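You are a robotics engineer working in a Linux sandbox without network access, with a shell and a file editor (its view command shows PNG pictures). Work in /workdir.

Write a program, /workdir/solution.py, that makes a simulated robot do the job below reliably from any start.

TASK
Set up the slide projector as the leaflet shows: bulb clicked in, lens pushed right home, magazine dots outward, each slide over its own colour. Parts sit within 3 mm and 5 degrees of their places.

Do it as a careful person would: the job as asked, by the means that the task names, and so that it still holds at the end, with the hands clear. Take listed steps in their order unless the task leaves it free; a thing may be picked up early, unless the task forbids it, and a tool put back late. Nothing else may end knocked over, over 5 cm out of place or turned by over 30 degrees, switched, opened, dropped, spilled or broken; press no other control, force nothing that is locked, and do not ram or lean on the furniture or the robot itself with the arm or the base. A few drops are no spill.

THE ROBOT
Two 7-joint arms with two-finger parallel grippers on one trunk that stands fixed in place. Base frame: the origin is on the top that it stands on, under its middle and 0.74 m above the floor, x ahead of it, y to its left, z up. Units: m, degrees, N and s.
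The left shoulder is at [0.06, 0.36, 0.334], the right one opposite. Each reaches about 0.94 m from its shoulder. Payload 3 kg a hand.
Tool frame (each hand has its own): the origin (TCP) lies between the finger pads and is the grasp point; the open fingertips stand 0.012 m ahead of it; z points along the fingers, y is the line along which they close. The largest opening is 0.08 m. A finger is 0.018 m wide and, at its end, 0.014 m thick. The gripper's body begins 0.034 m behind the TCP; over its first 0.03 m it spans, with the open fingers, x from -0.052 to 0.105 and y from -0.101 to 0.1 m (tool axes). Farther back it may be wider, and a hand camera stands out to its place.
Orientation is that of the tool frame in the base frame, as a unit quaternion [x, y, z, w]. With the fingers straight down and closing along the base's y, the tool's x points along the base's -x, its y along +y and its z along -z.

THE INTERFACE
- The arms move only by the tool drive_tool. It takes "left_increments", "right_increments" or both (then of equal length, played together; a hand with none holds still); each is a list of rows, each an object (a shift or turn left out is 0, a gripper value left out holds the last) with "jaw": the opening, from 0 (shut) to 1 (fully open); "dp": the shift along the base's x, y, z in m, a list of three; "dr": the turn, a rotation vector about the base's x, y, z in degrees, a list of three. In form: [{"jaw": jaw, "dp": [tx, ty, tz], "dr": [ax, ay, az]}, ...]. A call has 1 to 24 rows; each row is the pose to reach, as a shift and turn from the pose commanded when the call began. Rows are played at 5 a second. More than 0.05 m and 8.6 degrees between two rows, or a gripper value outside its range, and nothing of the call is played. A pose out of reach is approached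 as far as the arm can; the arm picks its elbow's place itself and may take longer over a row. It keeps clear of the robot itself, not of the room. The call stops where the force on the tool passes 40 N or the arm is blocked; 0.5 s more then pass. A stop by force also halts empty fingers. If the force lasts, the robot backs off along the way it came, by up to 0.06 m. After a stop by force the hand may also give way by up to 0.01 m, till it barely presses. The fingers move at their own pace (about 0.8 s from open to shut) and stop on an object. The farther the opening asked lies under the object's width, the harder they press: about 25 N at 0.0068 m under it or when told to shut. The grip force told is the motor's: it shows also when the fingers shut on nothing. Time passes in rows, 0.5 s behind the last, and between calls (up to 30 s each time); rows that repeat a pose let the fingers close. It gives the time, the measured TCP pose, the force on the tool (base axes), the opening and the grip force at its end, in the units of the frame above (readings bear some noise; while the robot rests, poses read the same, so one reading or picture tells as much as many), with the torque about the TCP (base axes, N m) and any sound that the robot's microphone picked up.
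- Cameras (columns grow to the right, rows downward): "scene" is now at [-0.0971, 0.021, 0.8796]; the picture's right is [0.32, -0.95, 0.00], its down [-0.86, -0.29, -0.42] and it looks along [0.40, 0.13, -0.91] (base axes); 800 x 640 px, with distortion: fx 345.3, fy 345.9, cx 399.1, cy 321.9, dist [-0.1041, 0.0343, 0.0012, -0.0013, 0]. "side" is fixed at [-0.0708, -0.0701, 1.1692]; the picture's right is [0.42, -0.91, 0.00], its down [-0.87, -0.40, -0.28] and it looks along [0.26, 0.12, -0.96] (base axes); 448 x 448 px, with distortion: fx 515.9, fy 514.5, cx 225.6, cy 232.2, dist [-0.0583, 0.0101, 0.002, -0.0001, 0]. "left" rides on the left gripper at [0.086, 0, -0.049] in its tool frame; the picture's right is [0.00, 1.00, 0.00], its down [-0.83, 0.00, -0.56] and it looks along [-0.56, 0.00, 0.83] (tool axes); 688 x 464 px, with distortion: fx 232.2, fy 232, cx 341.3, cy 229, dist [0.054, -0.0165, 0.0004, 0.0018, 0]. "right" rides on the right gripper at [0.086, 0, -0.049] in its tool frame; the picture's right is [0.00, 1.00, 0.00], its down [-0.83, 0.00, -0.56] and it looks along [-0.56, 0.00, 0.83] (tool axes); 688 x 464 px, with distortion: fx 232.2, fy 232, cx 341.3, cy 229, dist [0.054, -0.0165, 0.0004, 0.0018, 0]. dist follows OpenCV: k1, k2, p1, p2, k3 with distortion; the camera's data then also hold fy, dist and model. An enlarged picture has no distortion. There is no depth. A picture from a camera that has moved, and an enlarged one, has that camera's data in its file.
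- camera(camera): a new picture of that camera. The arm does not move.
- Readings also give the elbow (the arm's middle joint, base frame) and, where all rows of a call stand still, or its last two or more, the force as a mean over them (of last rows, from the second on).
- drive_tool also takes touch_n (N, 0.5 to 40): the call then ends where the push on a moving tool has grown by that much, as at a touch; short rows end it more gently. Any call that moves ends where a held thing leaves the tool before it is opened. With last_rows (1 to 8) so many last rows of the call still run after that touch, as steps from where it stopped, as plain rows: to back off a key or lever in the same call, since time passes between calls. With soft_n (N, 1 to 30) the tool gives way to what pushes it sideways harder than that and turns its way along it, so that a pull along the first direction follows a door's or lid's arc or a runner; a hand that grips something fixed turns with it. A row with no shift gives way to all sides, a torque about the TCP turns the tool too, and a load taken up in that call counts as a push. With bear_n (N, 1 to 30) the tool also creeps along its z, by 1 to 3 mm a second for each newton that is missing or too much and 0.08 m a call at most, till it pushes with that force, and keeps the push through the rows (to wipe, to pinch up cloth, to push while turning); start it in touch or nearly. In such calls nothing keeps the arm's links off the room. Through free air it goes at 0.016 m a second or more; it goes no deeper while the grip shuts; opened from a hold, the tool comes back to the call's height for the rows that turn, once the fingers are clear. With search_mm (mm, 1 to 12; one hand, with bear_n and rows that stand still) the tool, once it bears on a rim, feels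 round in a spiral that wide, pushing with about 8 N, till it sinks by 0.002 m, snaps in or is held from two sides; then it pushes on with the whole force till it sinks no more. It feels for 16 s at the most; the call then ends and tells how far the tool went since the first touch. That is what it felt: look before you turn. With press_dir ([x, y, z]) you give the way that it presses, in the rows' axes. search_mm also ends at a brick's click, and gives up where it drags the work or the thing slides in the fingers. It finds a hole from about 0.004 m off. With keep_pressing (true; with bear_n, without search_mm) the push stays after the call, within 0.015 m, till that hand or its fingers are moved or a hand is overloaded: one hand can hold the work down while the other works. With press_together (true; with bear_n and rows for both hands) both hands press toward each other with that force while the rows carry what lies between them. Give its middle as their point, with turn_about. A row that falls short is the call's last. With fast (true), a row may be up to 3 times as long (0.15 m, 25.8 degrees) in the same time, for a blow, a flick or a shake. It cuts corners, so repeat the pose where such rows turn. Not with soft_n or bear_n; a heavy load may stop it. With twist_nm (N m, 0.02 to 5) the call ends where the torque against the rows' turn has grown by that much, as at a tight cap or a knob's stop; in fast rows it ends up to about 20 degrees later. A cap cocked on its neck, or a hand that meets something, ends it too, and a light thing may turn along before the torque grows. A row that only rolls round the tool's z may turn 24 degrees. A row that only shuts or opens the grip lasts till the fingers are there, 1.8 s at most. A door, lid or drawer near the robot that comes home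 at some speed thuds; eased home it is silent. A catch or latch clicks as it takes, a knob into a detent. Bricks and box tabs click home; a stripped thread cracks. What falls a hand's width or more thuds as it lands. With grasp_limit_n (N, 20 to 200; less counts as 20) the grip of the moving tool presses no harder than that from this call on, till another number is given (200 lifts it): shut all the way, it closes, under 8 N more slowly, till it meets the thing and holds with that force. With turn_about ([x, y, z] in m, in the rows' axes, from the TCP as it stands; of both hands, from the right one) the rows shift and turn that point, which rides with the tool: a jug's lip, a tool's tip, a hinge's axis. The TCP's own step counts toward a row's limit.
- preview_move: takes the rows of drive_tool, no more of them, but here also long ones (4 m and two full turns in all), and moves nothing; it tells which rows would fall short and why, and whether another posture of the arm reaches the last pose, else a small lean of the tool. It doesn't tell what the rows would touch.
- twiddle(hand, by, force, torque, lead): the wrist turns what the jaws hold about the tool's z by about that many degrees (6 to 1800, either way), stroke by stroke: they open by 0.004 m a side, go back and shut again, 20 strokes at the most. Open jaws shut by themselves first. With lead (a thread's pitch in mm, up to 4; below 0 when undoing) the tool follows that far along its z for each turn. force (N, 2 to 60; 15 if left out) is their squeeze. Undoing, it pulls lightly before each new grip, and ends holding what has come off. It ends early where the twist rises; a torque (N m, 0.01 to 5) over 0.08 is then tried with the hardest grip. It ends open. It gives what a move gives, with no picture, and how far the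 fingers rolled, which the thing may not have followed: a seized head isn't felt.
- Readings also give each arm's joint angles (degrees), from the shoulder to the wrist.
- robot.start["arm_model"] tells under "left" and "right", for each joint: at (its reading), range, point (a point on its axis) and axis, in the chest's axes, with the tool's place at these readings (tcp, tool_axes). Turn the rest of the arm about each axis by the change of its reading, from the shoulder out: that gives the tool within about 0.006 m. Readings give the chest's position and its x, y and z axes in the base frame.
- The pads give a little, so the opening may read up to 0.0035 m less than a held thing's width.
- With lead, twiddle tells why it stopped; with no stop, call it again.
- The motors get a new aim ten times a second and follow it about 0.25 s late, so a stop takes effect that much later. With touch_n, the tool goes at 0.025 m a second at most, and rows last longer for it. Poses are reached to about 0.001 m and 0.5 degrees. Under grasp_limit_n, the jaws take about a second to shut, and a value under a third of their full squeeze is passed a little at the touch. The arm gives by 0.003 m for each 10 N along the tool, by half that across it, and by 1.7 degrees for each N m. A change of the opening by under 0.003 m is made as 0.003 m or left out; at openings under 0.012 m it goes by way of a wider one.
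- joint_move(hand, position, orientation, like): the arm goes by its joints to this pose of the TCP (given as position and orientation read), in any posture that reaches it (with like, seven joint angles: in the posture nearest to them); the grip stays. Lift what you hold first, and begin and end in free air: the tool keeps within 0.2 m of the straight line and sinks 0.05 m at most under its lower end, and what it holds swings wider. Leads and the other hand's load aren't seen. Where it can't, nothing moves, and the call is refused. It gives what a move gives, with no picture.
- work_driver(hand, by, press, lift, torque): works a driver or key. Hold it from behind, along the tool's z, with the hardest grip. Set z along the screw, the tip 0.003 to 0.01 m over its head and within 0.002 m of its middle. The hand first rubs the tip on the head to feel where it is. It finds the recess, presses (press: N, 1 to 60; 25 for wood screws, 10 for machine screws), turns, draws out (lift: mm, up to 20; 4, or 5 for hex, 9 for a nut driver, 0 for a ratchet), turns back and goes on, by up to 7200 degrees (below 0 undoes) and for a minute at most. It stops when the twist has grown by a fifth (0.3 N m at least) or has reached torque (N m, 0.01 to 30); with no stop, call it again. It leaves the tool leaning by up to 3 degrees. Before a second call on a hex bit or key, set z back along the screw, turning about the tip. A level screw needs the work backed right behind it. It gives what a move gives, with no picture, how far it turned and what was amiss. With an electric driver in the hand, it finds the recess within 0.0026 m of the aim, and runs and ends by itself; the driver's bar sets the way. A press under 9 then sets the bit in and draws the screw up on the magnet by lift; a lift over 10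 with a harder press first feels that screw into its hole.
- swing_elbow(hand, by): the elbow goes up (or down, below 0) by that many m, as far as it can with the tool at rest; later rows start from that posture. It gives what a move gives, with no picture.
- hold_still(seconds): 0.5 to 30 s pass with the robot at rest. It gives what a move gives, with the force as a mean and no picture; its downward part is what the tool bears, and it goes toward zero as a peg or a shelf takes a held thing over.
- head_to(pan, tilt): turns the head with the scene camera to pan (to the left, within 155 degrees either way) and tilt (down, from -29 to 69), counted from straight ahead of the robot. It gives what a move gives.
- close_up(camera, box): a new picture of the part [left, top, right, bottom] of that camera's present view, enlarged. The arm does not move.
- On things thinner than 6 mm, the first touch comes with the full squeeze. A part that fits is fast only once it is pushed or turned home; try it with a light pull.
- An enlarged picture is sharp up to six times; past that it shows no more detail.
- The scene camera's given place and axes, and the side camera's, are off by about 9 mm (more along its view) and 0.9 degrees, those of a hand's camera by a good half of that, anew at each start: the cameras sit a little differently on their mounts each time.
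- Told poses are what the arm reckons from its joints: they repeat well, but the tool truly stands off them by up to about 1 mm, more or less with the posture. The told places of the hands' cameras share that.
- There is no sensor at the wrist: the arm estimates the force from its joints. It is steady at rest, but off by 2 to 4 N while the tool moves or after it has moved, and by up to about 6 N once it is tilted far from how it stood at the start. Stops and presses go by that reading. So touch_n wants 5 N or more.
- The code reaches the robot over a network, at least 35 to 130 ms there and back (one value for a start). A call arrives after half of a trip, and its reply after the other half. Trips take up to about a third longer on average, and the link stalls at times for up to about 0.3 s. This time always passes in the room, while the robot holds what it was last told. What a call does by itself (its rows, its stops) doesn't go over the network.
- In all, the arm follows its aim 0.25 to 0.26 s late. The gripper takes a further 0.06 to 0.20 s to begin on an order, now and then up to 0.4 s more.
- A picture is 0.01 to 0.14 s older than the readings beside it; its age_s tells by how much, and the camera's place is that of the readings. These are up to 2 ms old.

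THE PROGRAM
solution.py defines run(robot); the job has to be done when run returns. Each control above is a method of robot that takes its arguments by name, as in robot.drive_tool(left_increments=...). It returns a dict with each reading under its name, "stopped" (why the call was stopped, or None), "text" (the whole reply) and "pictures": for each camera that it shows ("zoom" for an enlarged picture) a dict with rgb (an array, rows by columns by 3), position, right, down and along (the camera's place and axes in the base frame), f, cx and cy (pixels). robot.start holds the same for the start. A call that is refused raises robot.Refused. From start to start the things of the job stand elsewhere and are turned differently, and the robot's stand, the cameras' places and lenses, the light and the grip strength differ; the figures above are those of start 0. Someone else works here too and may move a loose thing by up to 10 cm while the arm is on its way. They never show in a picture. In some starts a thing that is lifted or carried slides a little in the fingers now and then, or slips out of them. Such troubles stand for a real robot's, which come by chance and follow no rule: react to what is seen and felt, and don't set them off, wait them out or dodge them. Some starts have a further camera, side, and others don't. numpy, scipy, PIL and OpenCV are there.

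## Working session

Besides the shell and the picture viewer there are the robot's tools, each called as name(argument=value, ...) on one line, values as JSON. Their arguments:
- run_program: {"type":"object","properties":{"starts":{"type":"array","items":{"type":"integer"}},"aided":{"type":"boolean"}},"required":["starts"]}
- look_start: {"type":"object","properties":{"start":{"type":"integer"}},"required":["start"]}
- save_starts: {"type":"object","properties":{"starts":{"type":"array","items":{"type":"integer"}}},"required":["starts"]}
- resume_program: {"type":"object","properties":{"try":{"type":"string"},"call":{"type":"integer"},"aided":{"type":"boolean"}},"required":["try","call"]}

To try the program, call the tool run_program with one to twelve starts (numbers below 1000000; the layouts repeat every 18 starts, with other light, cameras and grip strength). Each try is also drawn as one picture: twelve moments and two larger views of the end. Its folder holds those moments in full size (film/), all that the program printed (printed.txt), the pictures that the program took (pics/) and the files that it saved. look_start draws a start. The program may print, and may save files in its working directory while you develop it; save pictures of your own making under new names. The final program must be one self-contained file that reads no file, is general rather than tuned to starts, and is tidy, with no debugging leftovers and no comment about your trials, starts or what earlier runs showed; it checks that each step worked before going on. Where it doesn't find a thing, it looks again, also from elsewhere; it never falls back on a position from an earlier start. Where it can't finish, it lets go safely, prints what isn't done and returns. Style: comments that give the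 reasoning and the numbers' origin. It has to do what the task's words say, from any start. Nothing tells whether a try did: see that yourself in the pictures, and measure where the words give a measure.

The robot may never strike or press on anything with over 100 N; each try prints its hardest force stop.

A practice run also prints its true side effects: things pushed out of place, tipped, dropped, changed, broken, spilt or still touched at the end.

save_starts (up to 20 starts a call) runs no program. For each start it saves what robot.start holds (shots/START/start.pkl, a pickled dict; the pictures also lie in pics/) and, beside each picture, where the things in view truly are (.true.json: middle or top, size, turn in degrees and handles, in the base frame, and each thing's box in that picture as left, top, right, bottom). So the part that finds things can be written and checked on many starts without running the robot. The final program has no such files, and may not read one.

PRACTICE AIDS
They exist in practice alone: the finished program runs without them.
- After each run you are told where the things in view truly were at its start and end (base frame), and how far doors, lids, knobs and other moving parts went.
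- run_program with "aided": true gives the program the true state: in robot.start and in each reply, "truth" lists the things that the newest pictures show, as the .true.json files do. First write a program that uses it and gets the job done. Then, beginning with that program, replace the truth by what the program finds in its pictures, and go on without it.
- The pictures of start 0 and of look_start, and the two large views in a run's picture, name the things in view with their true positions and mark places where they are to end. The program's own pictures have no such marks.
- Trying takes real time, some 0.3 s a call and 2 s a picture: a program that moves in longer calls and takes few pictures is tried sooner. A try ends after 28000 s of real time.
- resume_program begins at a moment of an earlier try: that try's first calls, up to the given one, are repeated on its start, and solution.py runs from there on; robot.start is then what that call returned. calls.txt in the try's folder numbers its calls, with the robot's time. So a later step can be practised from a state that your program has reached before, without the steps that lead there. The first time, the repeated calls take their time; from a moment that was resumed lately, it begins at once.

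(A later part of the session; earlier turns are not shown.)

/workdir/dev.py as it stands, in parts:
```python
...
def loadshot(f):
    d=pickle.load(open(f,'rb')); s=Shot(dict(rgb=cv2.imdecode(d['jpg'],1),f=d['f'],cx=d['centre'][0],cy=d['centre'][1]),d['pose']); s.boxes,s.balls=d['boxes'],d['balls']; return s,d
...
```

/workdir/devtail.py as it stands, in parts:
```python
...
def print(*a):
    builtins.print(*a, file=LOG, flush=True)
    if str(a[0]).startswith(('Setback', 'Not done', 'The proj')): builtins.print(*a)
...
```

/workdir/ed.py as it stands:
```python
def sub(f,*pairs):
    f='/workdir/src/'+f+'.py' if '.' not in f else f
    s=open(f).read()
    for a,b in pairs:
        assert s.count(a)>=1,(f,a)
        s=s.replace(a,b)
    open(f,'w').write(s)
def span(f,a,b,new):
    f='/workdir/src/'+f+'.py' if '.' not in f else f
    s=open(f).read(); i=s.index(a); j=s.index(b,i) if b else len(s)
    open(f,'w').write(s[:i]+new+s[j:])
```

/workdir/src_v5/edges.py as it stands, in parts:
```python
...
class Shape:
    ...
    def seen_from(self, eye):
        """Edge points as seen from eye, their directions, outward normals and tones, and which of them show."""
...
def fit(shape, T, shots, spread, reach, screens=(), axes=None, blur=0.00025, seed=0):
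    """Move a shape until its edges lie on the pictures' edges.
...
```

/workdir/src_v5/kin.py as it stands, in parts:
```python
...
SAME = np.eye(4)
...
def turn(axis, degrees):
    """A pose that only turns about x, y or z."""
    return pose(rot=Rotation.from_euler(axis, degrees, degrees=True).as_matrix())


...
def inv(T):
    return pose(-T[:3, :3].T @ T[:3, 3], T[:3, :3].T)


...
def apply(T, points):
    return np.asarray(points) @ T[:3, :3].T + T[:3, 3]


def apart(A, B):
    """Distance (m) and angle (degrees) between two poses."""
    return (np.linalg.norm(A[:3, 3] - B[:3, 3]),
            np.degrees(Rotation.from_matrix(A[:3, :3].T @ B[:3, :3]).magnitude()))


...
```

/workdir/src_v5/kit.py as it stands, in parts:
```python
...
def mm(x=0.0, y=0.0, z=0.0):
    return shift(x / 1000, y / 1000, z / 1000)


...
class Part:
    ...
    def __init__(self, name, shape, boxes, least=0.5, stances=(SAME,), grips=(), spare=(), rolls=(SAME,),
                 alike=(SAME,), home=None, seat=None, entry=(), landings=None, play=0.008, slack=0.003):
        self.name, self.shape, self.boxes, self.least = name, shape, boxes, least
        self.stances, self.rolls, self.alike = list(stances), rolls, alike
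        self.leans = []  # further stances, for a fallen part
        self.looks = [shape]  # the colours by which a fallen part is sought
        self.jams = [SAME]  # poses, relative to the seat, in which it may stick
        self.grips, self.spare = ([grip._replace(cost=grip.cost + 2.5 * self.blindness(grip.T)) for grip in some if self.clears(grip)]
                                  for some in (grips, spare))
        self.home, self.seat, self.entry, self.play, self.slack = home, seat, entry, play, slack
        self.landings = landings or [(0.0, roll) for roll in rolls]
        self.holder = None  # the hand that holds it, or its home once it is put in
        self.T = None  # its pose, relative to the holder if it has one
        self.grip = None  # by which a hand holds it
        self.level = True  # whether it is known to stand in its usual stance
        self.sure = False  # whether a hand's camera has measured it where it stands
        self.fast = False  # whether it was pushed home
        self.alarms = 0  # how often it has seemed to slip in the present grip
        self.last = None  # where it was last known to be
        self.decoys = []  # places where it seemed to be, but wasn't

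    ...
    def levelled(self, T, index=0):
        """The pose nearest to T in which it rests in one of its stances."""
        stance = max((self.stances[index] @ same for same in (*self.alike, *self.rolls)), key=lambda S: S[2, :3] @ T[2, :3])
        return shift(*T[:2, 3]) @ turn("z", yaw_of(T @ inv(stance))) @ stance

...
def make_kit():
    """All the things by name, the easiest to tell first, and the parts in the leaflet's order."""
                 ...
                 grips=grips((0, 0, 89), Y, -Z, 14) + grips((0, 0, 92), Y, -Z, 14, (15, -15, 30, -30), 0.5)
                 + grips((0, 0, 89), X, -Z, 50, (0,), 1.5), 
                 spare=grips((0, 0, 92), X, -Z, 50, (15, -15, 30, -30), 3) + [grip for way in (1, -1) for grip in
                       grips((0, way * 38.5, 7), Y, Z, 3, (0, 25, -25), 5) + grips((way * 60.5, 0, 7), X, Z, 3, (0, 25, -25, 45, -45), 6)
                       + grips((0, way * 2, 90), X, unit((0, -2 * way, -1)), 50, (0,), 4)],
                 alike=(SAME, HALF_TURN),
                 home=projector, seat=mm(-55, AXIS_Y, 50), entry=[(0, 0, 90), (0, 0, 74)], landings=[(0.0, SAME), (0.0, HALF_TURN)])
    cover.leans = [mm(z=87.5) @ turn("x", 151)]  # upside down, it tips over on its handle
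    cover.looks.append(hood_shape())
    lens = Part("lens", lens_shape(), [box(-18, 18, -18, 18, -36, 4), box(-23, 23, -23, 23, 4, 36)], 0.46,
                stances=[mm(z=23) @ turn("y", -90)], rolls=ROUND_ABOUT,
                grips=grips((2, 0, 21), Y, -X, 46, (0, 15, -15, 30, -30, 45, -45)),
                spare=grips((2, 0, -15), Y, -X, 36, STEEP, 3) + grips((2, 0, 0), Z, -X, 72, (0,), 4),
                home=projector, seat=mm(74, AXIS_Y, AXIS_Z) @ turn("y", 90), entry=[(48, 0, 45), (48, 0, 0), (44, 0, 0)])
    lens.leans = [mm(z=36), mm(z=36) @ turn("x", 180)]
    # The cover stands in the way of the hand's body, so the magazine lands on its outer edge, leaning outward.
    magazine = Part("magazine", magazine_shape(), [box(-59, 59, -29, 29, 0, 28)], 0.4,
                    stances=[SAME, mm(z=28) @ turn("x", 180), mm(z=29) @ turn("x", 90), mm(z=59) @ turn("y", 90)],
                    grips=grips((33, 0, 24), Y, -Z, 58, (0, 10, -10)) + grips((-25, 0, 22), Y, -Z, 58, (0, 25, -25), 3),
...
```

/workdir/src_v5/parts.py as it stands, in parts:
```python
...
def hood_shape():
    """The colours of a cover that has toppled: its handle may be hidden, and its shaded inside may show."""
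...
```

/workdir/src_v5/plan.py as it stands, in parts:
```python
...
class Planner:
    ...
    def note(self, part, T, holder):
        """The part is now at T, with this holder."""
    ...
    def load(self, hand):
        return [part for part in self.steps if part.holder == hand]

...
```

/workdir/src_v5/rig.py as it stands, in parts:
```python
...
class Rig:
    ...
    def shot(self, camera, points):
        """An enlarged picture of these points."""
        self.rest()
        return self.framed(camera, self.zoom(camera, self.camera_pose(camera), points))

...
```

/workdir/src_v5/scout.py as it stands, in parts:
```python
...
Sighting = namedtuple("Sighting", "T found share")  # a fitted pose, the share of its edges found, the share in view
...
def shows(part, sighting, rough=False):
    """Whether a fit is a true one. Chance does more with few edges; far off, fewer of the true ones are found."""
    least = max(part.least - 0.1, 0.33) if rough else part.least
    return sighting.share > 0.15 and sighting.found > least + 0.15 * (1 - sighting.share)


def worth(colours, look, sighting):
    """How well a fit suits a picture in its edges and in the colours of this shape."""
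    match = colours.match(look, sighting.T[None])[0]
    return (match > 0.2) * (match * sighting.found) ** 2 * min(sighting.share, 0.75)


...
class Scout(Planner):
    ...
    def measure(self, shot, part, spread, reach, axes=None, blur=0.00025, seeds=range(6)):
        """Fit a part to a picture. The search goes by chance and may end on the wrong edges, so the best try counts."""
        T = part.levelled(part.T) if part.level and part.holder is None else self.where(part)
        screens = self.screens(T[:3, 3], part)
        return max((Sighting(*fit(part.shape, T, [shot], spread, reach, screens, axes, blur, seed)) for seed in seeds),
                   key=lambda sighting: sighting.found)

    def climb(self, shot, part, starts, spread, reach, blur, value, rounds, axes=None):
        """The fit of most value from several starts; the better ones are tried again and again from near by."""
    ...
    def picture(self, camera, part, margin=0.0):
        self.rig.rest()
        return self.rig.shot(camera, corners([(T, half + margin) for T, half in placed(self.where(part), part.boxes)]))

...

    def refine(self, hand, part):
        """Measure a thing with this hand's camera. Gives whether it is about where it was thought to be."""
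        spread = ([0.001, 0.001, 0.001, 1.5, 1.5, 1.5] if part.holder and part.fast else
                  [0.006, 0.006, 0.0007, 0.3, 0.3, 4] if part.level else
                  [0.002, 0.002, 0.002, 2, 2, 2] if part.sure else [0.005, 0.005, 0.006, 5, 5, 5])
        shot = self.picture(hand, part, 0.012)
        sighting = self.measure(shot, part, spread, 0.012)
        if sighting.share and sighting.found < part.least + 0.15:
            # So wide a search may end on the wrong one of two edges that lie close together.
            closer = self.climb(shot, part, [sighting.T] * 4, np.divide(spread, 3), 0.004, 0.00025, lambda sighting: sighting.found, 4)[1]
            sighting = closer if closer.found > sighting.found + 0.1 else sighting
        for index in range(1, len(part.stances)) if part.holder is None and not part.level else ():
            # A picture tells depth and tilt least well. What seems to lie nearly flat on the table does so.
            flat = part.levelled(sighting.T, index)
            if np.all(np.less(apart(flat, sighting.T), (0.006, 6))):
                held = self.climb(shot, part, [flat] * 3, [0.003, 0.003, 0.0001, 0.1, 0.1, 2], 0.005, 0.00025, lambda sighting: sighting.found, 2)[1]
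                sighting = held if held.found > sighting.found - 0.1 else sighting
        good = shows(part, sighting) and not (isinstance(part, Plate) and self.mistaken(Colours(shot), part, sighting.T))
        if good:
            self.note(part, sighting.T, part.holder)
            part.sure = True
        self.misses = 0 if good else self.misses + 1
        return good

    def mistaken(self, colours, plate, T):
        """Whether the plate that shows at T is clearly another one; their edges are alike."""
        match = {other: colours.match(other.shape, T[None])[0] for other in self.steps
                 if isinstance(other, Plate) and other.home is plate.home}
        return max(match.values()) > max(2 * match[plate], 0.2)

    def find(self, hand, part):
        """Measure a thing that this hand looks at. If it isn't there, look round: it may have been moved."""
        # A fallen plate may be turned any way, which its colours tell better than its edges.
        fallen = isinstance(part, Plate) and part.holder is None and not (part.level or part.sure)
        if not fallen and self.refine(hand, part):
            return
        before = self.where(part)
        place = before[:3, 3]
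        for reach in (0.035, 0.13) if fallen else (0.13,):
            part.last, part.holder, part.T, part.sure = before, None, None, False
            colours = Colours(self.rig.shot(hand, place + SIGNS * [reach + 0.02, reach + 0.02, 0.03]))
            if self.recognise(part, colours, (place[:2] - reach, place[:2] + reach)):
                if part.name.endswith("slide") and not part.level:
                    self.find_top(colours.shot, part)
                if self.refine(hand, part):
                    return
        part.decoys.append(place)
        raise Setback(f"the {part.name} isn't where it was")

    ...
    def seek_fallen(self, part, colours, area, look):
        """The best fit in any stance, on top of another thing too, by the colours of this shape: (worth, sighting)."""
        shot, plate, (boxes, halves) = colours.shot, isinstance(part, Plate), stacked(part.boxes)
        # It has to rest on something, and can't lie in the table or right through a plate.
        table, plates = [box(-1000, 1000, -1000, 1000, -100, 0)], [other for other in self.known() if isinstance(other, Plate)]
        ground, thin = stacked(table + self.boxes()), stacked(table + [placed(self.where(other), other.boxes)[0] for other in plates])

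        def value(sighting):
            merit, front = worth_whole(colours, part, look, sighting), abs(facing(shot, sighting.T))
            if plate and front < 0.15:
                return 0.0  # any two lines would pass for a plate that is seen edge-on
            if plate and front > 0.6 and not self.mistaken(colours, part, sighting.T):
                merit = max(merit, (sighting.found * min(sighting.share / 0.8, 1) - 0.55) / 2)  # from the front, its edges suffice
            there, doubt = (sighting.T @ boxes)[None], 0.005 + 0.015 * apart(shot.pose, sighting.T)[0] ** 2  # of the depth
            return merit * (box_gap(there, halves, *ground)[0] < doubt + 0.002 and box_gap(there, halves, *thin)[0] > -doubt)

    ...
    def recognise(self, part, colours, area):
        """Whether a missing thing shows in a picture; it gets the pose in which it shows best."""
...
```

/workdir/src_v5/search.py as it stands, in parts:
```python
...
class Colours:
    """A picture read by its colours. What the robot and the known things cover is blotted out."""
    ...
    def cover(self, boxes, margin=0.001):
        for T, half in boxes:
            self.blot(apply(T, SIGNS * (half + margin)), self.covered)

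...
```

View /workdir/v/a.png

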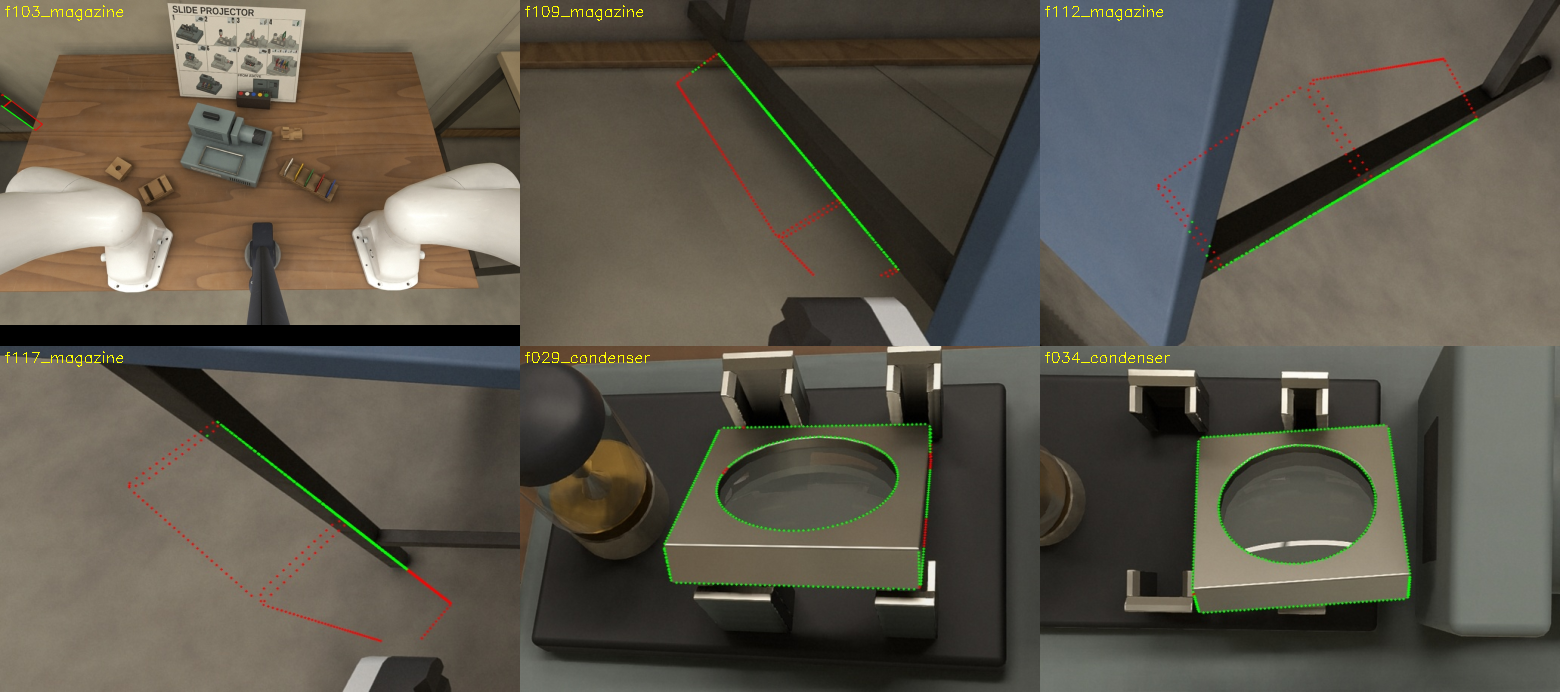

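```bash
cd /workdir; grep -n "PROJECTOR_BOXES" -A7 src/parts.py | head -30; sed -n 1,140p src/room.py | grep -n "HAND_BOXES\|def hand_boxes" -A12 | head -50; cat src/search.py
```

```text
76:PROJECTOR_BOXES = ([box(-125, 125, -95, 95, 0, 50), box(-113, 3, 6, 78, 50, 58), box(-106, -80, 29, 55, 58, 70),
77-                    box(14, 36, 8, 76, 50, 118), box(36, 78, 17.5, 66.5, 50, 100), box(36, 78, 26, 58, 100, 108.5),
78-                    box(-64, 64, -88.2, -84, 50, 59), box(-64, 64, -24, -19.8, 50, 59),
79-                    box(-64, -60, -84, -24, 50, 59), box(60, 64, -84, -24, 50, 59)]
80-                   + [box(x - half, x + half, AXIS_Y + side * 20, AXIS_Y + side * 30.5, 58, 84)
81-                      for x, half in ((CONDENSER_X, 8.4), (FILTER_X, 5.9)) for side in (1, -1)])
82-
83-
50:HAND_BOXES = [box(-22, 22, -102, 102, -112, -34), box(-53, -22, -46, 46, -86, -44), box(72, 106, -15, 15, -82, -41),
51-              box(22, 80, -8, 8, -102, -64), box(-30, 30, -95, 95, -148, -112)]
52-
53-
54-def room_boxes(near, far):
55-    """The room about a table with these corners: the wall 55 mm behind it, and the neighbours' tables and things."""
56-    return [box(far[0] * 1000 + 45, 2000, -2000, 2000, -500, 2000), box(-1000, 1000, far[1] * 1000 + 250, 2000, -500, 220),
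57-            box(-1000, 1000, near[1] * 1000 - 250, -2000, -500, 220)]
58-
59-
60:def hand_boxes(width):
61-    """The hand with its fingers at this opening (m); a finger's shank bends outward behind the pad."""
62-    w = width * 500
63:    return HAND_BOXES + [box(-x, x, s * (w + y0), s * (w + y1), z0, z1) for s in (1, -1) for x, y0, y1, z0, z1
64-                         in ((9, 0, 14.4, -6, 12), (9.5, 8, 21, -15, -6), (10.5, 10, 27, -34, -15))]
65-
66-
67-def arm_balls(frames):
68-    """Centres of the hull's balls, (n, balls, 3)."""
69-    F = frames[:, BALL_LINK]
70-    return np.einsum("nbij,bj->nbi", F[..., :3, :3], BALLS[:, :3]) + F[..., :3, 3]
71-
72-
73-def ball_gap(centres, radii, others):
74-    """Least gap between moving balls (n, b, 3) and balls (x, y, z, r), which are fixed or move too."""
75-    others = np.broadcast_to(others, (len(centres),) + others.shape[-2:])
--
134:        for some, more in ((np.s_[:2], 0.012), (np.s_[2:len(HAND_BOXES)], 0)):
135-            stand = np.minimum(stand, ball_box_gap(KEEP_OUT[None, :, :3], KEEP_OUT[:, 3] + more, boxes[:, some], halves[some]))
136-        return np.array([box_gap(boxes, halves, *self.room), stand, low])
137-
138-    def link_gaps(self, angles, hull):
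139-        """Gap of the links to the room, and of the arm and hand to the robot's two arms."""
140-        frames = link_frames(self.hand, angles)


# ---------------------------------------------------------------- finding things by their colours
WOOD = np.float32([140, 98, 66])  # each picture is balanced so that the table shows this colour
# Brightness, warmth and greenness of each colour in such pictures, and how widely each of them scatters.
PAINTS = {"wood": (4.65, 0.69, 0.02, 0.35, 0.13, 0.05), "pine": (4.95, 0.64, 0.045, 0.18, 0.1, 0.05),
          "hole": (4.1, 0.65, 0.03, 0.35, 0.25, 0.08), "enamel": (4.9, 0.03, 0.04, 0.35, 0.12, 0.06),
          "black": (4.1, 0.17, 0, 0.3, 0.2, 0.06), "steel": (5.15, 0.2, 0.01, 0.55, 0.18, 0.06),
          "glass": (4.67, 0.25, 0.015, 0.45, 0.22, 0.06), "brass": (4.45, 1.08, 0.22, 0.6, 0.35, 0.12),
          "grey": (4.95, 0.26, 0.03, 0.4, 0.13, 0.06), "jade": (4.55, 0.03, 0.37, 0.4, 0.17, 0.13),
          "red": (4.35, 1.2, -0.42, 0.5, 0.35, 0.18), "white": (5.3, 0.23, 0.01, 0.35, 0.15, 0.06),
          "blue": (4.5, -0.6, -0.15, 0.5, 0.4, 0.15), "yellow": (4.8, 1.3, 0.36, 0.5, 0.4, 0.16),
          "green": (4.4, 0.22, 0.5, 0.5, 0.2, 0.18), "lining": (4.5, 0.03, 0.04, 0.7, 0.15, 0.06)}
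VIVID = ("red", "blue", "yellow", "green", "brass")  # close to, these look purer still
RIVALS = {"green": "jade", "jade": "green", "white": "grey", "grey": "white"}  # these are easily mistaken
BALL = unit([v for v in itertools.product((-1, 0, 1), repeat=3) if any(v)])  # points all round a unit ball


class Colours:
    """A picture read by its colours. What the robot and the known things cover is blotted out."""

    def __init__(self, shot):
        self.shot, self.maps = shot, {}
        pixels = shot.rgb[::4, ::4].reshape(-1, 3).astype(np.float32)
        r, g, b = np.log(pixels + 5).T
        wood = (r - b > 0.45) & (r - b < 1.2) & (abs(g - (r + b) / 2) < 0.12)
        gain = WOOD / np.median(pixels[wood], 0) if wood.mean() > 0.03 else 1.15
        r, g, b = np.moveaxis(np.log(cv2.GaussianBlur(shot.rgb.astype(np.float32), (0, 0), 0.7) * gain + 12), -1, 0)
        self.channels = np.dstack([(r + g + b) / 3, r - b, g - (r + b) / 2])
        self.glare = np.float32(0.8) * (shot.rgb.min(-1) > 245)  # metal may mirror the lamp
        self.covered = np.zeros(shot.rgb.shape[:2], np.uint8)
        self.uncover()

    def uncover(self):
        """Leave only the robot blotted out."""
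        self.covered[:] = 0
        self.cover(self.shot.boxes + FRAME_BOXES)
        for *centre, radius in self.shot.balls:
            self.blot(centre + 1.15 * radius * BALL, self.covered)

    def blot(self, points, mask):
        """Mark in a mask what lies within the outline of these points."""
        if (apply(inv(self.shot.pose), points)[:, 2] > 0.01).any():
            pixels = np.clip(self.shot.project(points), -2e4, 2e4).astype(np.int32)
            cv2.fillConvexPoly(mask, cv2.convexHull(pixels), 1)
        return mask

    def cover(self, boxes, margin=0.001):
        for T, half in boxes:
            self.blot(apply(T, SIGNS * (half + margin)), self.covered)

    def likeness(self, colour):
        """A map of how well the pixels match a colour, 0 to 1."""
        if colour not in self.maps:
            like = self.nearness(colour)
            if colour in RIVALS:
                like = like * np.minimum(like / self.nearness(RIVALS[colour]), 1)
            self.maps[colour] = np.maximum(like, self.glare) if colour in ("grey", "steel") else like
        return self.maps[colour]

    def nearness(self, colour):
        middle, scatter = np.float32(PAINTS[colour]).reshape(2, 3)
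        hue, channels = middle / scatter * np.float32([0, 1, 1]), self.channels / scatter
        if colour in VIVID:
            channels[..., 1:] /= np.maximum(channels @ hue / (hue @ hue), 1)[..., None]
        return 1 / (1 + np.square(np.square(channels - middle / scatter) @ np.ones(3, np.float32)) / 3)

    def table(self):
        """Two opposite corners of the table, a little inside its edges, from the wide stretches of wood in the picture."""
        wood = cv2.morphologyEx((cv2.blur(self.likeness("wood"), (9, 9)) > 0.4).astype(np.uint8), cv2.MORPH_OPEN, np.ones((35, 35)))
        _, labels, sizes, _ = cv2.connectedComponentsWithStats(wood)
        wood &= (sizes[:, 4] > 0.05 * wood.sum())[labels]
        points = np.vstack([self.shot.on_level(np.argwhere(wood)[::50, ::-1], 0), *FOOT.values()])[:, :2]
        return np.maximum(points.min(0) + 0.025, [-0.03, -0.8]), np.minimum(points.max(0) - 0.025, [0.9, 0.8])

    def plain(self):
        """Where the picture shows wood with no more contrast than its grain has."""
        contrast = cv2.morphologyEx(self.channels[..., 0], cv2.MORPH_GRADIENT, np.ones((7, 7)))
        return (self.likeness("wood") > 0.3) & (contrast < 0.3) & (self.covered == 0)

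    def shown(self, colour, points):
        """For each row of points, how well they show a colour. Where they are covered, that counts a little."""
        column, row = np.moveaxis(np.clip(self.shot.project(points), 0, self.shot.size - 1).round().astype(int), -1, 0)
        likeness = self.likeness(colour.split()[-1])[row, column]
        if colour.startswith("not "):
            return np.where(self.covered[row, column], np.maximum(1 - likeness, 0.7), 1 - likeness).mean(-1)
        return np.where(self.covered[row, column], 0.2 + 0.2 * likeness, likeness).mean(-1)

    def match(self, shape, poses):
        """How well a shape shows its colours at each of these poses."""
        match = np.ones(len(poses))
        for colour, spots in shape.spots.items():
            alive = match > 0.1
            match[alive] *= self.shown(colour, spots @ poses[alive, :3, :3].transpose(0, 2, 1) + poses[alive, None, :3, 3])
        return match

    def explained(self, colour, points):
        """Of the pixels in this colour that lie in or near the outline of these points, the share inside it."""
        shows = (self.likeness(colour) > 0.3) > self.covered
        inside, near = (np.count_nonzero(self.blot(some, np.zeros_like(self.covered)) & shows)
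                        for some in (points, points.mean(0) + 0.045 * BALL))
        return (inside + 10) / (near + 10)

    def candidates(self, shape, stance, area, most=5):
        """The poses in this stance, between these two corners of an area, that match best: (match, pose)."""
        def posed(places):
            poses = np.tile(SAME, (len(places), 1, 1))
            poses[:, :2, 3], poses[:, :3, :3] = places[:, :2], Rotation.from_rotvec(places[:, 2:] * Z).as_matrix()
            return poses @ stance

        colour, key = shape.key[0], apply(stance, shape.key[1])
        size = np.linalg.norm(np.vstack(list(shape.spots.values())), axis=1).max()
        step, yaws = min(size / 10, 0.015), np.radians(np.arange(0, 360, 10))
        seeds = self.shot.on_level(np.argwhere((self.likeness(colour) > 0.4) > self.covered)[:, ::-1], key[2])[:, :2]
        seeds = seeds[((seeds > area[0]) & (seeds < area[1])).all(1)]
        cells, index, counts = np.unique(np.round(seeds / step) @ [1, 1e4], return_inverse=True, return_counts=True)
        if not len(cells):
            return []
        seeds = np.column_stack([np.bincount(index, seeds[:, i]) / counts for i in (0, 1)])
        yaws, seeds = np.tile(yaws, len(seeds)), np.repeat(seeds, len(yaws), 0)
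        c, s = np.cos(yaws), np.sin(yaws)
        places = np.column_stack([seeds[:, 0] - c * key[0] + s * key[1], seeds[:, 1] - s * key[0] - c * key[1], yaws])
        match = np.concatenate([self.match(shape, posed(some)) for some in np.array_split(places, len(places) // 5000 + 1)])
        rng, found = np.random.default_rng(0), []
        while len(found) < most and match.max() > 0.14:
            best = places[np.argmax(match)]
            match[np.linalg.norm(places[:, :2] - best[:2], axis=1) < size / 2] = 0
            for narrow in (1, 0.6, 0.3):
                tries = best + np.vstack([O, rng.normal(size=(150, 3))]) * [step, step, 0.1] * narrow
                matches = self.match(shape, posed(tries))
                best = tries[np.argsort(-matches)[:8]].mean(0)
            found.append((matches.max(), posed(best[None])[0]))
        return found

    def outlines(self, shape, stance, area, step=0.0012):
        """The same for a plate that lies flat, by the lines of its upper face alone, since metal may look any shade."""
        rows = np.vstack(shape.rows)
        points, along = apply(stance, rows[:, :3]), rows[:, 3:6] @ stance[:3, :3].T
        top = points[:, 2].max()
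        upper = (points[:, 2] > top - 0.0015) & (abs(along[:, 2]) < 0.1)
        view = self.shot.on_level(self.shot.size * (SIGNS[:4, 1:] > 0), top)[:, :2]
        x, y = map(np.arange, np.maximum(area[0], view.min(0)), np.minimum(area[1], view.max(0)), [step] * 2)
        if min(len(x), len(y)) < 2:
            return []
        grid = np.stack(np.meshgrid(x, y, top), -1)[:, :, 0]
        pixels = self.shot.project(grid)
        plan = self.shot.sample(cv2.GaussianBlur(self.shot.channels, (0, 0), 0.4 * step * self.shot.f / self.shot.eye[2]), pixels)
        # A direction is squared as a complex number, so that it doesn't matter which side of a line is brighter.
        lines = np.square((cv2.Sobel(plan, -1, 1, 0) + 1j * cv2.Sobel(plan, -1, 0, 1)) / 4).sum(-1)
        lines *= ((pixels > 0) & (pixels < self.shot.size)).all(-1) / (abs(lines) + 0.06 ** 2)
        found = []
        for yaw in np.radians(range(0, 180, 6)):
            at, way = ((some[upper, 0] + 1j * some[upper, 1]) * np.exp(1j * yaw) for some in (points / step, along))
            pattern = np.zeros((69, 69), complex)
            np.add.at(pattern, (np.int32(at.imag + 34.5), np.int32(at.real + 34.5)), -way ** 2 / len(way))
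            score = sum(cv2.filter2D(np.float32(half(lines)), -1, cv2.GaussianBlur(np.float32(half(pattern)), (0, 0), 0.7),
                                     borderType=cv2.BORDER_CONSTANT) for half in (np.real, np.imag))
            found.append((score.max(), shift(*grid.reshape(-1, 3)[np.argmax(score), :2]) @ turn("z", np.degrees(yaw)) @ stance))
        return [guess for guess in sorted(found, key=lambda guess: -guess[0])[:2] if guess[0] > 0.5]  # chance gives up to a half
```

```bash
cd /workdir; sed -n 1,283p src/edges.py | grep -n "def seen_from" -A16; grep -n "^class Marks" -A50 src/edges.py; grep -n "^def fit" -A62 src/edges.py; cat dv.py | head -60; cat ed.py
```

```text
83:    def seen_from(self, eye):
84-        """Edge points as seen from eye, their directions, outward normals and tones, and which of them show."""
85-        rows = np.vstack(self.rows)
86-        points, along, n1, n2, tone = (rows[:, i:i + 3] for i in range(0, 15, 3))
87-        radius, side, outline, printed = rows[:, 15:].T
88-        view = eye - points
89-        across = view - (view * along).sum(1)[:, None] * along
90-        distance = np.maximum(np.linalg.norm(across, axis=1), 1e-6)
91-        across /= distance[:, None]
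92-        lean = np.minimum(radius / distance, 1)[:, None]
93-        out = lean * across + np.sqrt(1 - lean ** 2) * side[:, None] * np.cross(along, across)
94-        front1, front2 = (n1 * view).sum(1) > 0, (n2 * view).sum(1) > 0
95-        rounded = radius > 0
96-        shows = np.where(rounded, ((out * n1).sum(1) >= 0) & ((out * n2).sum(1) >= 0),
97-                         np.where(outline > 0, front1 != front2, front1 | front2))
98-        shows &= distance > 0.25 * np.linalg.norm(view, axis=1)  # an edge seen end-on tells nothing
99-        shows &= (printed == 0) | ((n1 * unit(view)).sum(1) > 0.3)  # nor does print on a face seen edge-on
178:class Marks:
179-    """For each visible edge point of a posed shape: the picture's best edges across it, within `reach` (m)."""
180-
181-    def __init__(self, shape, T, shot, reach, screens=(), most=900):
182-        points, along, outward, tone, shows = shape.seen_from(apply(inv(T), shot.eye))
183-        self.expected = shows.sum()
184-        shows[shows] = shot.sees(apply(T, points[shows]), screens)
185-        self.index = np.nonzero(shows)[0]
186-        if len(self.index) > most:
187-            self.index = self.index[np.linspace(0, len(self.index) - 1, most).astype(int)]
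188-        self.shot, self.points, self.share = shot, points[self.index], shows.sum() / max(self.expected, 1)
189-        along, outward, tone = along[self.index], outward[self.index], tone[self.index]
190-        self.pixels = shot.project(apply(T, self.points))
191-        if not len(self.index):
192-            return
193-        tangent = unit(shot.project(apply(T, self.points + 1e-4 * along)) - self.pixels + 1e-12)
194-        self.normal = tangent[:, ::-1] * [1, -1]
195-        beyond = shot.project(apply(T, self.points + 1e-4 * outward)) - self.pixels
196-        self.normal *= np.where((beyond * self.normal).sum(1) < 0, -1, 1)[:, None]
197-        self.scale = shot.f / np.median(apply(inv(shot.pose) @ T, self.points)[:, 2])  # pixels for a metre
198-        n = int(np.ceil(max(reach * self.scale, 3))) + 2
199-        across = self.pixels[:, None] + np.arange(-n, n + 1)[:, None] * self.normal[:, None]
200-        profile = np.mean([shot.sample(shot.channels, across + s * tangent[:, None]) for s in range(-4, 5, 2)], 0)
201-        step = profile[:, :-2] - profile[:, 2:]
202-        slope = np.linalg.norm(step, axis=-1)
203-        left, middle, right = slope[:, :-2], slope[:, 1:-1], slope[:, 2:]
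204-        # Any clear edge counts about the same; a step of 0.06 (a few grey levels) counts half.
205-        strength = np.where((middle > left) & (middle >= right), middle ** 2 / (middle ** 2 + 0.06 ** 2), 0)
206-        strength *= np.where((step[:, 1:-1] * tone[:, None]).sum(-1) < 0, 0.1, 1)
207-        offset = np.arange(-n + 2, n - 1) + 0.5 * (left - right) / np.minimum(left - 2 * middle + right, -1e-9)
208-        best = np.argsort(-strength, 1)[:, :6]
209-        self.strength = np.take_along_axis(strength, best, 1)
210-        self.offset = np.where(self.strength > 0, np.take_along_axis(offset, best, 1), 1e3)
211-
212-    def shifts(self, T):
213-        """How far each point moves across its edge, in pixels, if the part stands at T."""
214-        return ((self.shot.project(apply(T, self.points)) - self.pixels) * self.normal).sum(1)
215-
216-    def slopes(self, T, axes):
217-        """The points' shifts for each metre along, and radian about, these axes (a pose in the shape's frame)."""
218-        return np.stack([self.shifts(T @ axes @ twist(d * 1e-6) @ inv(axes)) * 1e6 for d in np.eye(6)], 1)
219-
220-    def width(self, blur):
221-        return max(blur * self.scale, 0.8)
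222-
223-    def agreement(self, shifts, blur):
224-        """For each point and edge, 0 to 1: how well that edge of the picture lies within about `blur` (m) of it."""
225-        return self.strength / (1 + ((self.offset - shifts[:, None]) / self.width(blur)) ** 2) ** 2
226-
227-    def scores(self, moves, slopes, blur):
228-        """The summed agreement for many moves at once, from some 200 of the points."""
237:def fit(shape, T, shots, spread, reach, screens=(), axes=None, blur=0.00025, seed=0):
238-    """Move a shape until its edges lie on the pictures' edges.
239-
240-    spread is how far the true pose may be from T, in m and degrees, along and about the given axes (a pose;
241-    the base's axes through the shape's origin if left out); reach is how far the edges are sought. Gives the
242-    pose, the share of the visible edge points that found an edge there, and the share that was in view.
243-    """
244-    spread = np.append(spread[:3], np.radians(spread[3:])) + 1e-7
245-    prior = pose(T[:3, 3]) if axes is None else axes
246-    axes = inv(T) @ prior
247-    rng = np.random.default_rng(seed)
248-
249-    def departure(T):
250-        D = inv(prior) @ T @ axes
251-        return np.append(D[:3, 3], Rotation.from_matrix(D[:3, :3]).as_rotvec())
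252-
253-    for stage in range(4):
254-        marks = [m for m in (Marks(shape, T, s, reach, screens) for s in shots) if len(m.index) >= 8]
255-        if not marks:
256-            return T, 0.0, 0.0
257-        slopes = [m.slopes(T, axes) for m in marks]
258-        count = sum(len(m.index) for m in marks)
259-        move, start = np.zeros(6), departure(T)
260-        if stage == 0 and reach > 0.001:
261-            # Parallel edges make false fits, so try many poses at once and close in on the best few.
262-            leverage = np.sqrt(np.mean(np.vstack([(J / m.scale) ** 2 for J, m in zip(slopes, marks)]), 0))
263-            step, kept = np.minimum(spread, 0.4 * reach / (leverage + 1e-9)), np.zeros((1, 6))
264-            for narrow in (1, 0.45, 0.2, 0.1):
265-                tries = np.vstack([kept, kept[rng.integers(len(kept), size=500)] + rng.normal(size=(500, 6)) * step * narrow])
266-                score = sum(m.scores(tries, J, max(reach * narrow * 0.25, blur)) for J, m in zip(slopes, marks)) / count
267-                kept = tries[np.argsort(0.002 * (((tries + start) / spread) ** 2).sum(1) - score)[:12]]
268-            move = kept[0]
269-        for width in (2.5, 2, 1.5, 1, 1, 1) if stage < 2 else (1, 1, 1):
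270-            H, g = np.diag(spread ** -2.0), -(move + start) / spread ** 2
271-            for J, m in zip(slopes, marks):
272-                shifts = J @ move
273-                w = m.agreement(shifts, blur * width)
274-                pull = (w * (m.offset - shifts[:, None])).sum(1) / (w.sum(1) + 1e-9)
275-                # Neighbouring points err alike, so ten of them count as one measurement.
276-                w = w.max(1) / m.width(blur) ** 2 * 0.1
277-                H += (J.T * w) @ J
278-                g += J.T @ (w * pull)
279-            move = move + np.linalg.solve(H, g)
280-        T = squared(T @ axes @ twist(move) @ inv(axes))
281-        reach = max(reach / 3, 4 * blur)
282-    found = sum(m.agreement(J @ move, 2 * blur).max(1).sum() for J, m in zip(slopes, marks)) / count
283-    return T, found, max(m.share for m in marks)
from dev import *
import dev; everything(); from dev import *
exec(open('devtail.py').read().split('_measure = ')[0].replace("LOG = open('log.txt', 'w')","LOG=sys.stdout").replace('def print','def _print'))
LAY=json.load(open('layouts.json'))
def truths(d,start):
    tr=dict(truth_pose(t,t.get('azimuth',0)) for t in LAY[str(start%18)].values())
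    tr.update(dict(truth_pose(t) for t in d.get('truth') or [] if 'yaw' in t and NAMES.get(t['name'],t['name'])!='bulb')); return tr
def loadstate(f):
    d=pickle.load(open(f,'rb')); rig=Rig.__new__(Rig); rig.read,rig.mount,rig.head=d['read'],d['mount'],d['head']; rig.rested=True
    J=Job(rig)
    for n,q in d['parts'].items():
        p=J.kit[n]
        for k in 'T level sure fast last decoys seat'.split(): setattr(p,k,q[k])
        p.holder=J.kit.get(q['holder'],q['holder'])
        if q['grip']: p.grip=(p.grips+p.spare+[Grip(*q['grip'])])[q['gi']]
    J.walls,J.bare,J.failures,J.area,J.table=d['walls'],d['bare'],d['failures'],d['area'],d['table']; J.racks={J.kit[n]:b for n,b in d['racks'].items()}
    return J
def gi(p,g): return ([x is g for x in p.grips+p.spare]+[True]).index(True)
def sub(f,*pairs):
    f='/workdir/src/'+f+'.py' if '.' not in f else f
    s=open(f).read()
    for a,b in pairs:
        assert s.count(a)>=1,(f,a)
        s=s.replace(a,b)
    open(f,'w').write(s)
def span(f,a,b,new):
    f='/workdir/src/'+f+'.py' if '.' not in f else f
    s=open(f).read(); i=s.index(a); j=s.index(b,i) if b else len(s)
    open(f,'w').write(s[:i]+new+s[j:])
```

```bash
cd /workdir; grep -n "def loadshot" -A10 dev.py; cat > t75.py <<'E'
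from dv import *
import glob
kit,_=make_kit()
TW={'cover':[mm(z=39)@turn('x',a)@mm(z=-39) for a in (90,180,270)],'magazine':[mm(z=14)@turn('x',180)@mm(z=-14)]}
def edges(shot,p,s): return s.found*s.share*p.shape.seen_from(apply(inv(s.T),shot.eye))[-1].sum()
fs=[f for r in sys.argv[1:] for n in TW for f in sorted(glob.glob('runs/%s/f*_%s.pkl'%(r,n)))]
for f in fs:
    d=pickle.load(open(f,'rb'))
    if d['who']!='refine' or d['found']<0.45: continue
    p=kit[d['part']]; shot=loadshot(f); shot=shot[0] if isinstance(shot,tuple) else shot
    s=Sighting(d['T'],d['found'],d['share']); out=[]
    for tw in TW[p.name]:
        o=max((Sighting(*fit(p.shape,s.T@tw,[shot],[0.002]*3+[2]*3,0.005,d['screens'],None,0.00025,k)) for k in range(3)),key=lambda x:x.found)
        out.append('%.2f/%.2f%s'%(o.found,edges(shot,p,o)/edges(shot,p,s),'*' if o.found>s.found+0.08 and edges(shot,p,o)>0.95*edges(shot,p,s) else ' '))
    print(f[5:],'up %.1f'%s.T[2,2],'%.2f'%s.found,' '.join(out))
E
OMP_NUM_THREADS=1 timeout 550 python3 t75.py 056_start428 '052_*' '053_*' '054_*' '055_*' 056_start416 056_start417 2>&1 | awk 'NR<=8 || !/428/' | cut -c1-110
```

```text
19:def loadshot(f):
20-    d=pickle.load(open(f,'rb')); s=Shot(dict(rgb=cv2.imdecode(d['jpg'],1),f=d['f'],cx=d['centre'][0],cy=d['centre'][1]),d['pose']); s.boxes,s.balls=d['boxes'],d['balls']; return s,d
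21-def everything():
22-    for f in 'rig kit plan scout job'.split(): exec(open(f'/workdir/src/{f}.py').read(),globals())
056_start428/f032_cover.pkl up 1.0 0.87 0.71/0.71  0.48/0.83  0.71/0.72 
056_start428/f034_cover.pkl up 1.0 0.94 0.73/0.68  0.49/0.79  0.72/0.67 
056_start428/f074_cover.pkl up 1.0 0.95 0.71/0.66  0.50/0.83  0.71/0.65 
056_start428/f078_cover.pkl up 0.0 0.80 0.49/0.93  0.91/1.91* 0.61/0.80 
056_start428/f080_cover.pkl up 0.0 0.75 0.46/1.01  0.77/1.53  0.62/0.95 
056_start428/f082_cover.pkl up -0.0 0.78 0.46/0.90  0.79/1.03  0.57/0.76 
056_start428/f084_cover.pkl up 0.0 0.80 0.46/0.96  0.92/0.98* 0.71/1.46 
056_start428/f086_cover.pkl up 0.0 0.81 0.45/0.93  0.91/1.09* 0.65/0.79 
052_start240/f004_cover.pkl up -0.9 0.78 0.54/0.69  0.76/0.65  0.68/0.63 
052_start240/f005_cover.pkl up -0.9 0.84 0.71/0.50  0.76/0.62  0.56/0.45 
053_start234/f003_magazine.pkl up -1.0 0.86 0.16/1.00 
053_start234/f005_magazine.pkl up -1.0 0.83 0.30/1.07 
053_start234/f007_magazine.pkl up -1.0 0.76 0.23/1.05 
053_start234/f013_magazine.pkl up 1.0 0.82 0.80/0.18 
053_start234/f014_magazine.pkl up 1.0 0.82 0.78/0.29 
054_start237/f006_magazine.pkl up -0.3 0.57 0.25/1.10 
054_start237/f007_magazine.pkl up -0.5 0.50 0.28/0.27 
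054_start237/f011_magazine.pkl up 1.0 0.69 0.67/0.30 
054_start237/f012_magazine.pkl up 1.0 0.75 0.83/0.23 
055_start235/f007_magazine.pkl up 0.0 0.81 0.36/1.29 
055_start235/f008_magazine.pkl up 0.0 0.79 0.37/1.35 
055_start235/f009_magazine.pkl up 0.0 0.88 0.84/0.95 
056_start416/f058_cover.pkl up 1.0 0.91 0.70/0.68  0.49/0.83  0.71/0.69 
056_start416/f063_cover.pkl up -0.9 0.83 0.49/0.59  0.74/0.65  0.63/0.51 
056_start416/f064_cover.pkl up -0.9 0.91 0.83/0.52  0.80/0.55  0.74/0.47 
056_start416/f093_magazine.pkl up 1.0 0.76 0.78/0.37 
056_start416/f094_magazine.pkl up 1.0 0.88 0.85/0.28 
056_start416/f095_magazine.pkl up 1.0 0.89 0.79/0.27 
056_start416/f103_magazine.pkl up 1.0 0.77 0.86/0.30 
056_start417/f027_cover.pkl up 1.0 0.93 0.68/0.72  0.50/0.91  0.70/0.73 
056_start417/f075_cover.pkl up 1.0 0.95 0.63/0.66  0.50/0.88  0.64/0.68 
056_start417/f076_cover.pkl up 1.0 0.88 0.70/0.71  0.55/0.85  0.72/0.72 
056_start417/f094_magazine.pkl up 1.0 0.72 0.81/0.32 
056_start417/f095_magazine.pkl up 1.0 0.81 0.83/0.30 
056_start417/f096_magazine.pkl up 1.0 0.72 0.83/0.23 
056_start417/f100_magazine.pkl up 1.0 0.83 0.78/0.27 
056_start417/f101_magazine.pkl up 1.0 0.74 0.82/0.22 
056_start417/f109_magazine.pkl up 0.0 0.63 0.53/0.62 
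056_start417/f112_magazine.pkl up -0.0 0.77 0.53/0.52 
056_start417/f113_magazine.pkl up -0.0 0.49 0.34/0.33 
056_start417/f117_magazine.pkl up 0.0 0.61 0.39/0.29 
056_start417/f121_magazine.pkl up 0.0 0.67 0.42/0.29 
056_start417/f125_magazine.pkl up -0.0 0.69 0.44/0.30 
056_start417/f128_magazine.pkl up 0.0 0.72 0.51/0.51 
056_start417/f132_magazine.pkl up 0.0 0.87 0.67/0.29 
056_start417/f136_magazine.pkl up -0.0 0.81 0.57/0.29 
056_start417/f139_magazine.pkl up -0.0 0.55 0.43/0.60 
056_start417/f146_magazine.pkl up 0.0 0.60 0.46/0.59 
056_start417/f147_magazine.pkl up -0.0 0.48 0.60/1.65*
056_start417/f151_magazine.pkl up 0.0 0.71 0.48/0.32 
056_start417/f155_magazine.pkl up -0.0 0.78 0.54/0.32 
056_start417/f159_magazine.pkl up 0.8 0.78 0.62/0.44 
056_start417/f162_magazine.pkl up -0.0 0.77 0.53/0.32 
056_start417/f166_magazine.pkl up 0.0 0.78 0.55/0.33 
056_start417/f169_magazine.pkl up -0.0 0.74 0.52/0.29 
056_start417/f172_magazine.pkl up -0.0 0.49 0.64/1.83*
056_start417/f176_magazine.pkl up 0.0 0.60 0.35/0.27 
056_start417/f179_magazine.pkl up 0.0 0.64 0.40/0.30 
```

```bash
cd /workdir; cat > e8.py <<'E'
from ed import *
sub('kit',
("""        self.jams = [SAME]  # poses, relative to the seat, in which it may stick
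""","""        self.jams = [SAME]  # poses, relative to the seat, in which it may stick
        self.twins = []  # turns that leave its outline nearly as it was
"""),
("""    cover.looks.append(hood_shape())
""","""    cover.looks.append(hood_shape())
    cover.twins = [mm(z=39) @ turn("x", angle) @ mm(z=-39) for angle in (90, 180, 270)]
"""))
span('scout','    def refine(self, hand, part):','    def mistaken','''    def refine(self, hand, part):
        """Measure a thing with this hand's camera. Gives whether it is about where it was thought to be."""
        spread = ([0.001, 0.001, 0.001, 1.5, 1.5, 1.5] if part.holder and part.fast else
                  [0.006, 0.006, 0.0007, 0.3, 0.3, 4] if part.level else
                  [0.002, 0.002, 0.002, 2, 2, 2] if part.sure else [0.005, 0.005, 0.006, 5, 5, 5])
        shot = self.picture(hand, part, 0.012)
        sighting = self.measure(shot, part, spread, 0.012)

        def near(starts, spread, reach, rounds):
            return self.climb(shot, part, starts, spread, reach, 0.00025, lambda sighting: sighting.found, rounds)[1]

        if sighting.share and sighting.found < part.least + 0.15:
            # So wide a search may end on the wrong one of two edges that lie close together.
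            closer = near([sighting.T] * 4, np.divide(spread, 3), 0.004, 4)
            sighting = closer if closer.found > sighting.found + 0.1 else sighting
        if part.holder is None and not part.level:
            twins = [near([sighting.T @ twin] * 3, [0.002, 0.002, 0.002, 2, 2, 2], 0.005, 0) for twin in part.twins]
            sighting = max([sighting, *twins], key=lambda sighting: evidence(shot, part, sighting))
            # A picture tells depth and tilt least well. What seems to lie nearly flat on the table does so.
            for flat in [part.levelled(sighting.T, index) for index in range(1, len(part.stances))]:
                if np.all(np.less(apart(flat, sighting.T), (0.006, 6))):
                    held = near([flat] * 3, [0.003, 0.003, 0.0001, 0.1, 0.1, 2], 0.005, 2)
                    sighting = held if held.found > sighting.found - 0.1 else sighting
        good = shows(part, sighting) and not (isinstance(part, Plate) and self.mistaken(Colours(shot), part, sighting.T))
        if good:
            self.note(part, sighting.T, part.holder)
            part.sure = True
        self.misses = 0 if good else self.misses + 1
        return good

''')
sub('scout',
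('''def worth(colours, look, sighting):''','''def evidence(shot, part, sighting):
    """How much speaks for a fit: the edges that it finds, less one and a half times those that it misses."""
    return max(sighting.found - 0.6, 0) * sighting.share * part.shape.seen_from(apply(inv(sighting.T), shot.eye))[-1].sum()


def worth(colours, look, sighting):'''),
('''            if self.recognise(part, colours, (place[:2] - reach, place[:2] + reach)):''',
'''            if self.recognise(part, colours, np.clip([place[:2] - reach, place[:2] + reach], *self.area)):'''),
('''        # It has to rest on something, and can't lie in the table or right through a plate.
''','''        # It has to rest on something, and can't lie beside the table, in it, or right through a plate.
'''),
('''            if plate and front < 0.15:
                return 0.0  # any two lines would pass for a plate that is seen edge-on
''','''            if plate and front < 0.15:
                return 0.0  # any two lines would pass for a plate that is seen edge-on
            if np.abs(np.clip(sighting.T[:2, 3], *self.area) - sighting.T[:2, 3]).max() > 0.02:
                return 0.0
'''))
E
python3 e8.py; sed -n 1,60p src/room.py | grep -n "KEEP_OUT\|FRAME_B" ; python3 - <<'E'
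import pickle
d=pickle.load(open('/workdir/runs/056_start417/s105.pkl','rb')); print(d['area'], d['parts']['magazine']['last'][:3,3])
d=pickle.load(open('/workdir/runs/056_start417/o102.pkl','rb')); print([ (t['name'],t.get('centre'),t.get('size')) for t in d['truth'] if 'mag' in t['name'] or 'table' in t['name']])
E
```

```text
39:FRAME_BALLS = np.vstack([chain((0, 0, 0, 72), (0, 0, 50, 66), (0, 0, 141, 56)) + np.append(foot, 0) for foot in FOOT.values()]
44:FRAME_BOXES = [part for foot in FOOT.values() for part in placed(pose(foot), FOOT_BOXES)] + [box(-130, 72, -30, 30, 40, 105)]
48:KEEP_OUT = np.vstack([chain((65, 354, 30, 82), (65, 354, 190, 82)), chain((65, -360, 30, 88), (65, -360, 190, 88))])
(array([-0.03     , -0.5745182]), array([0.74380286, 0.7752742 ])) [0.44784554 0.77063612 0.08926672]
[('slide magazine', [0.522, 0.026, 0.029], [0.118, 0.058, 0.028])]
```

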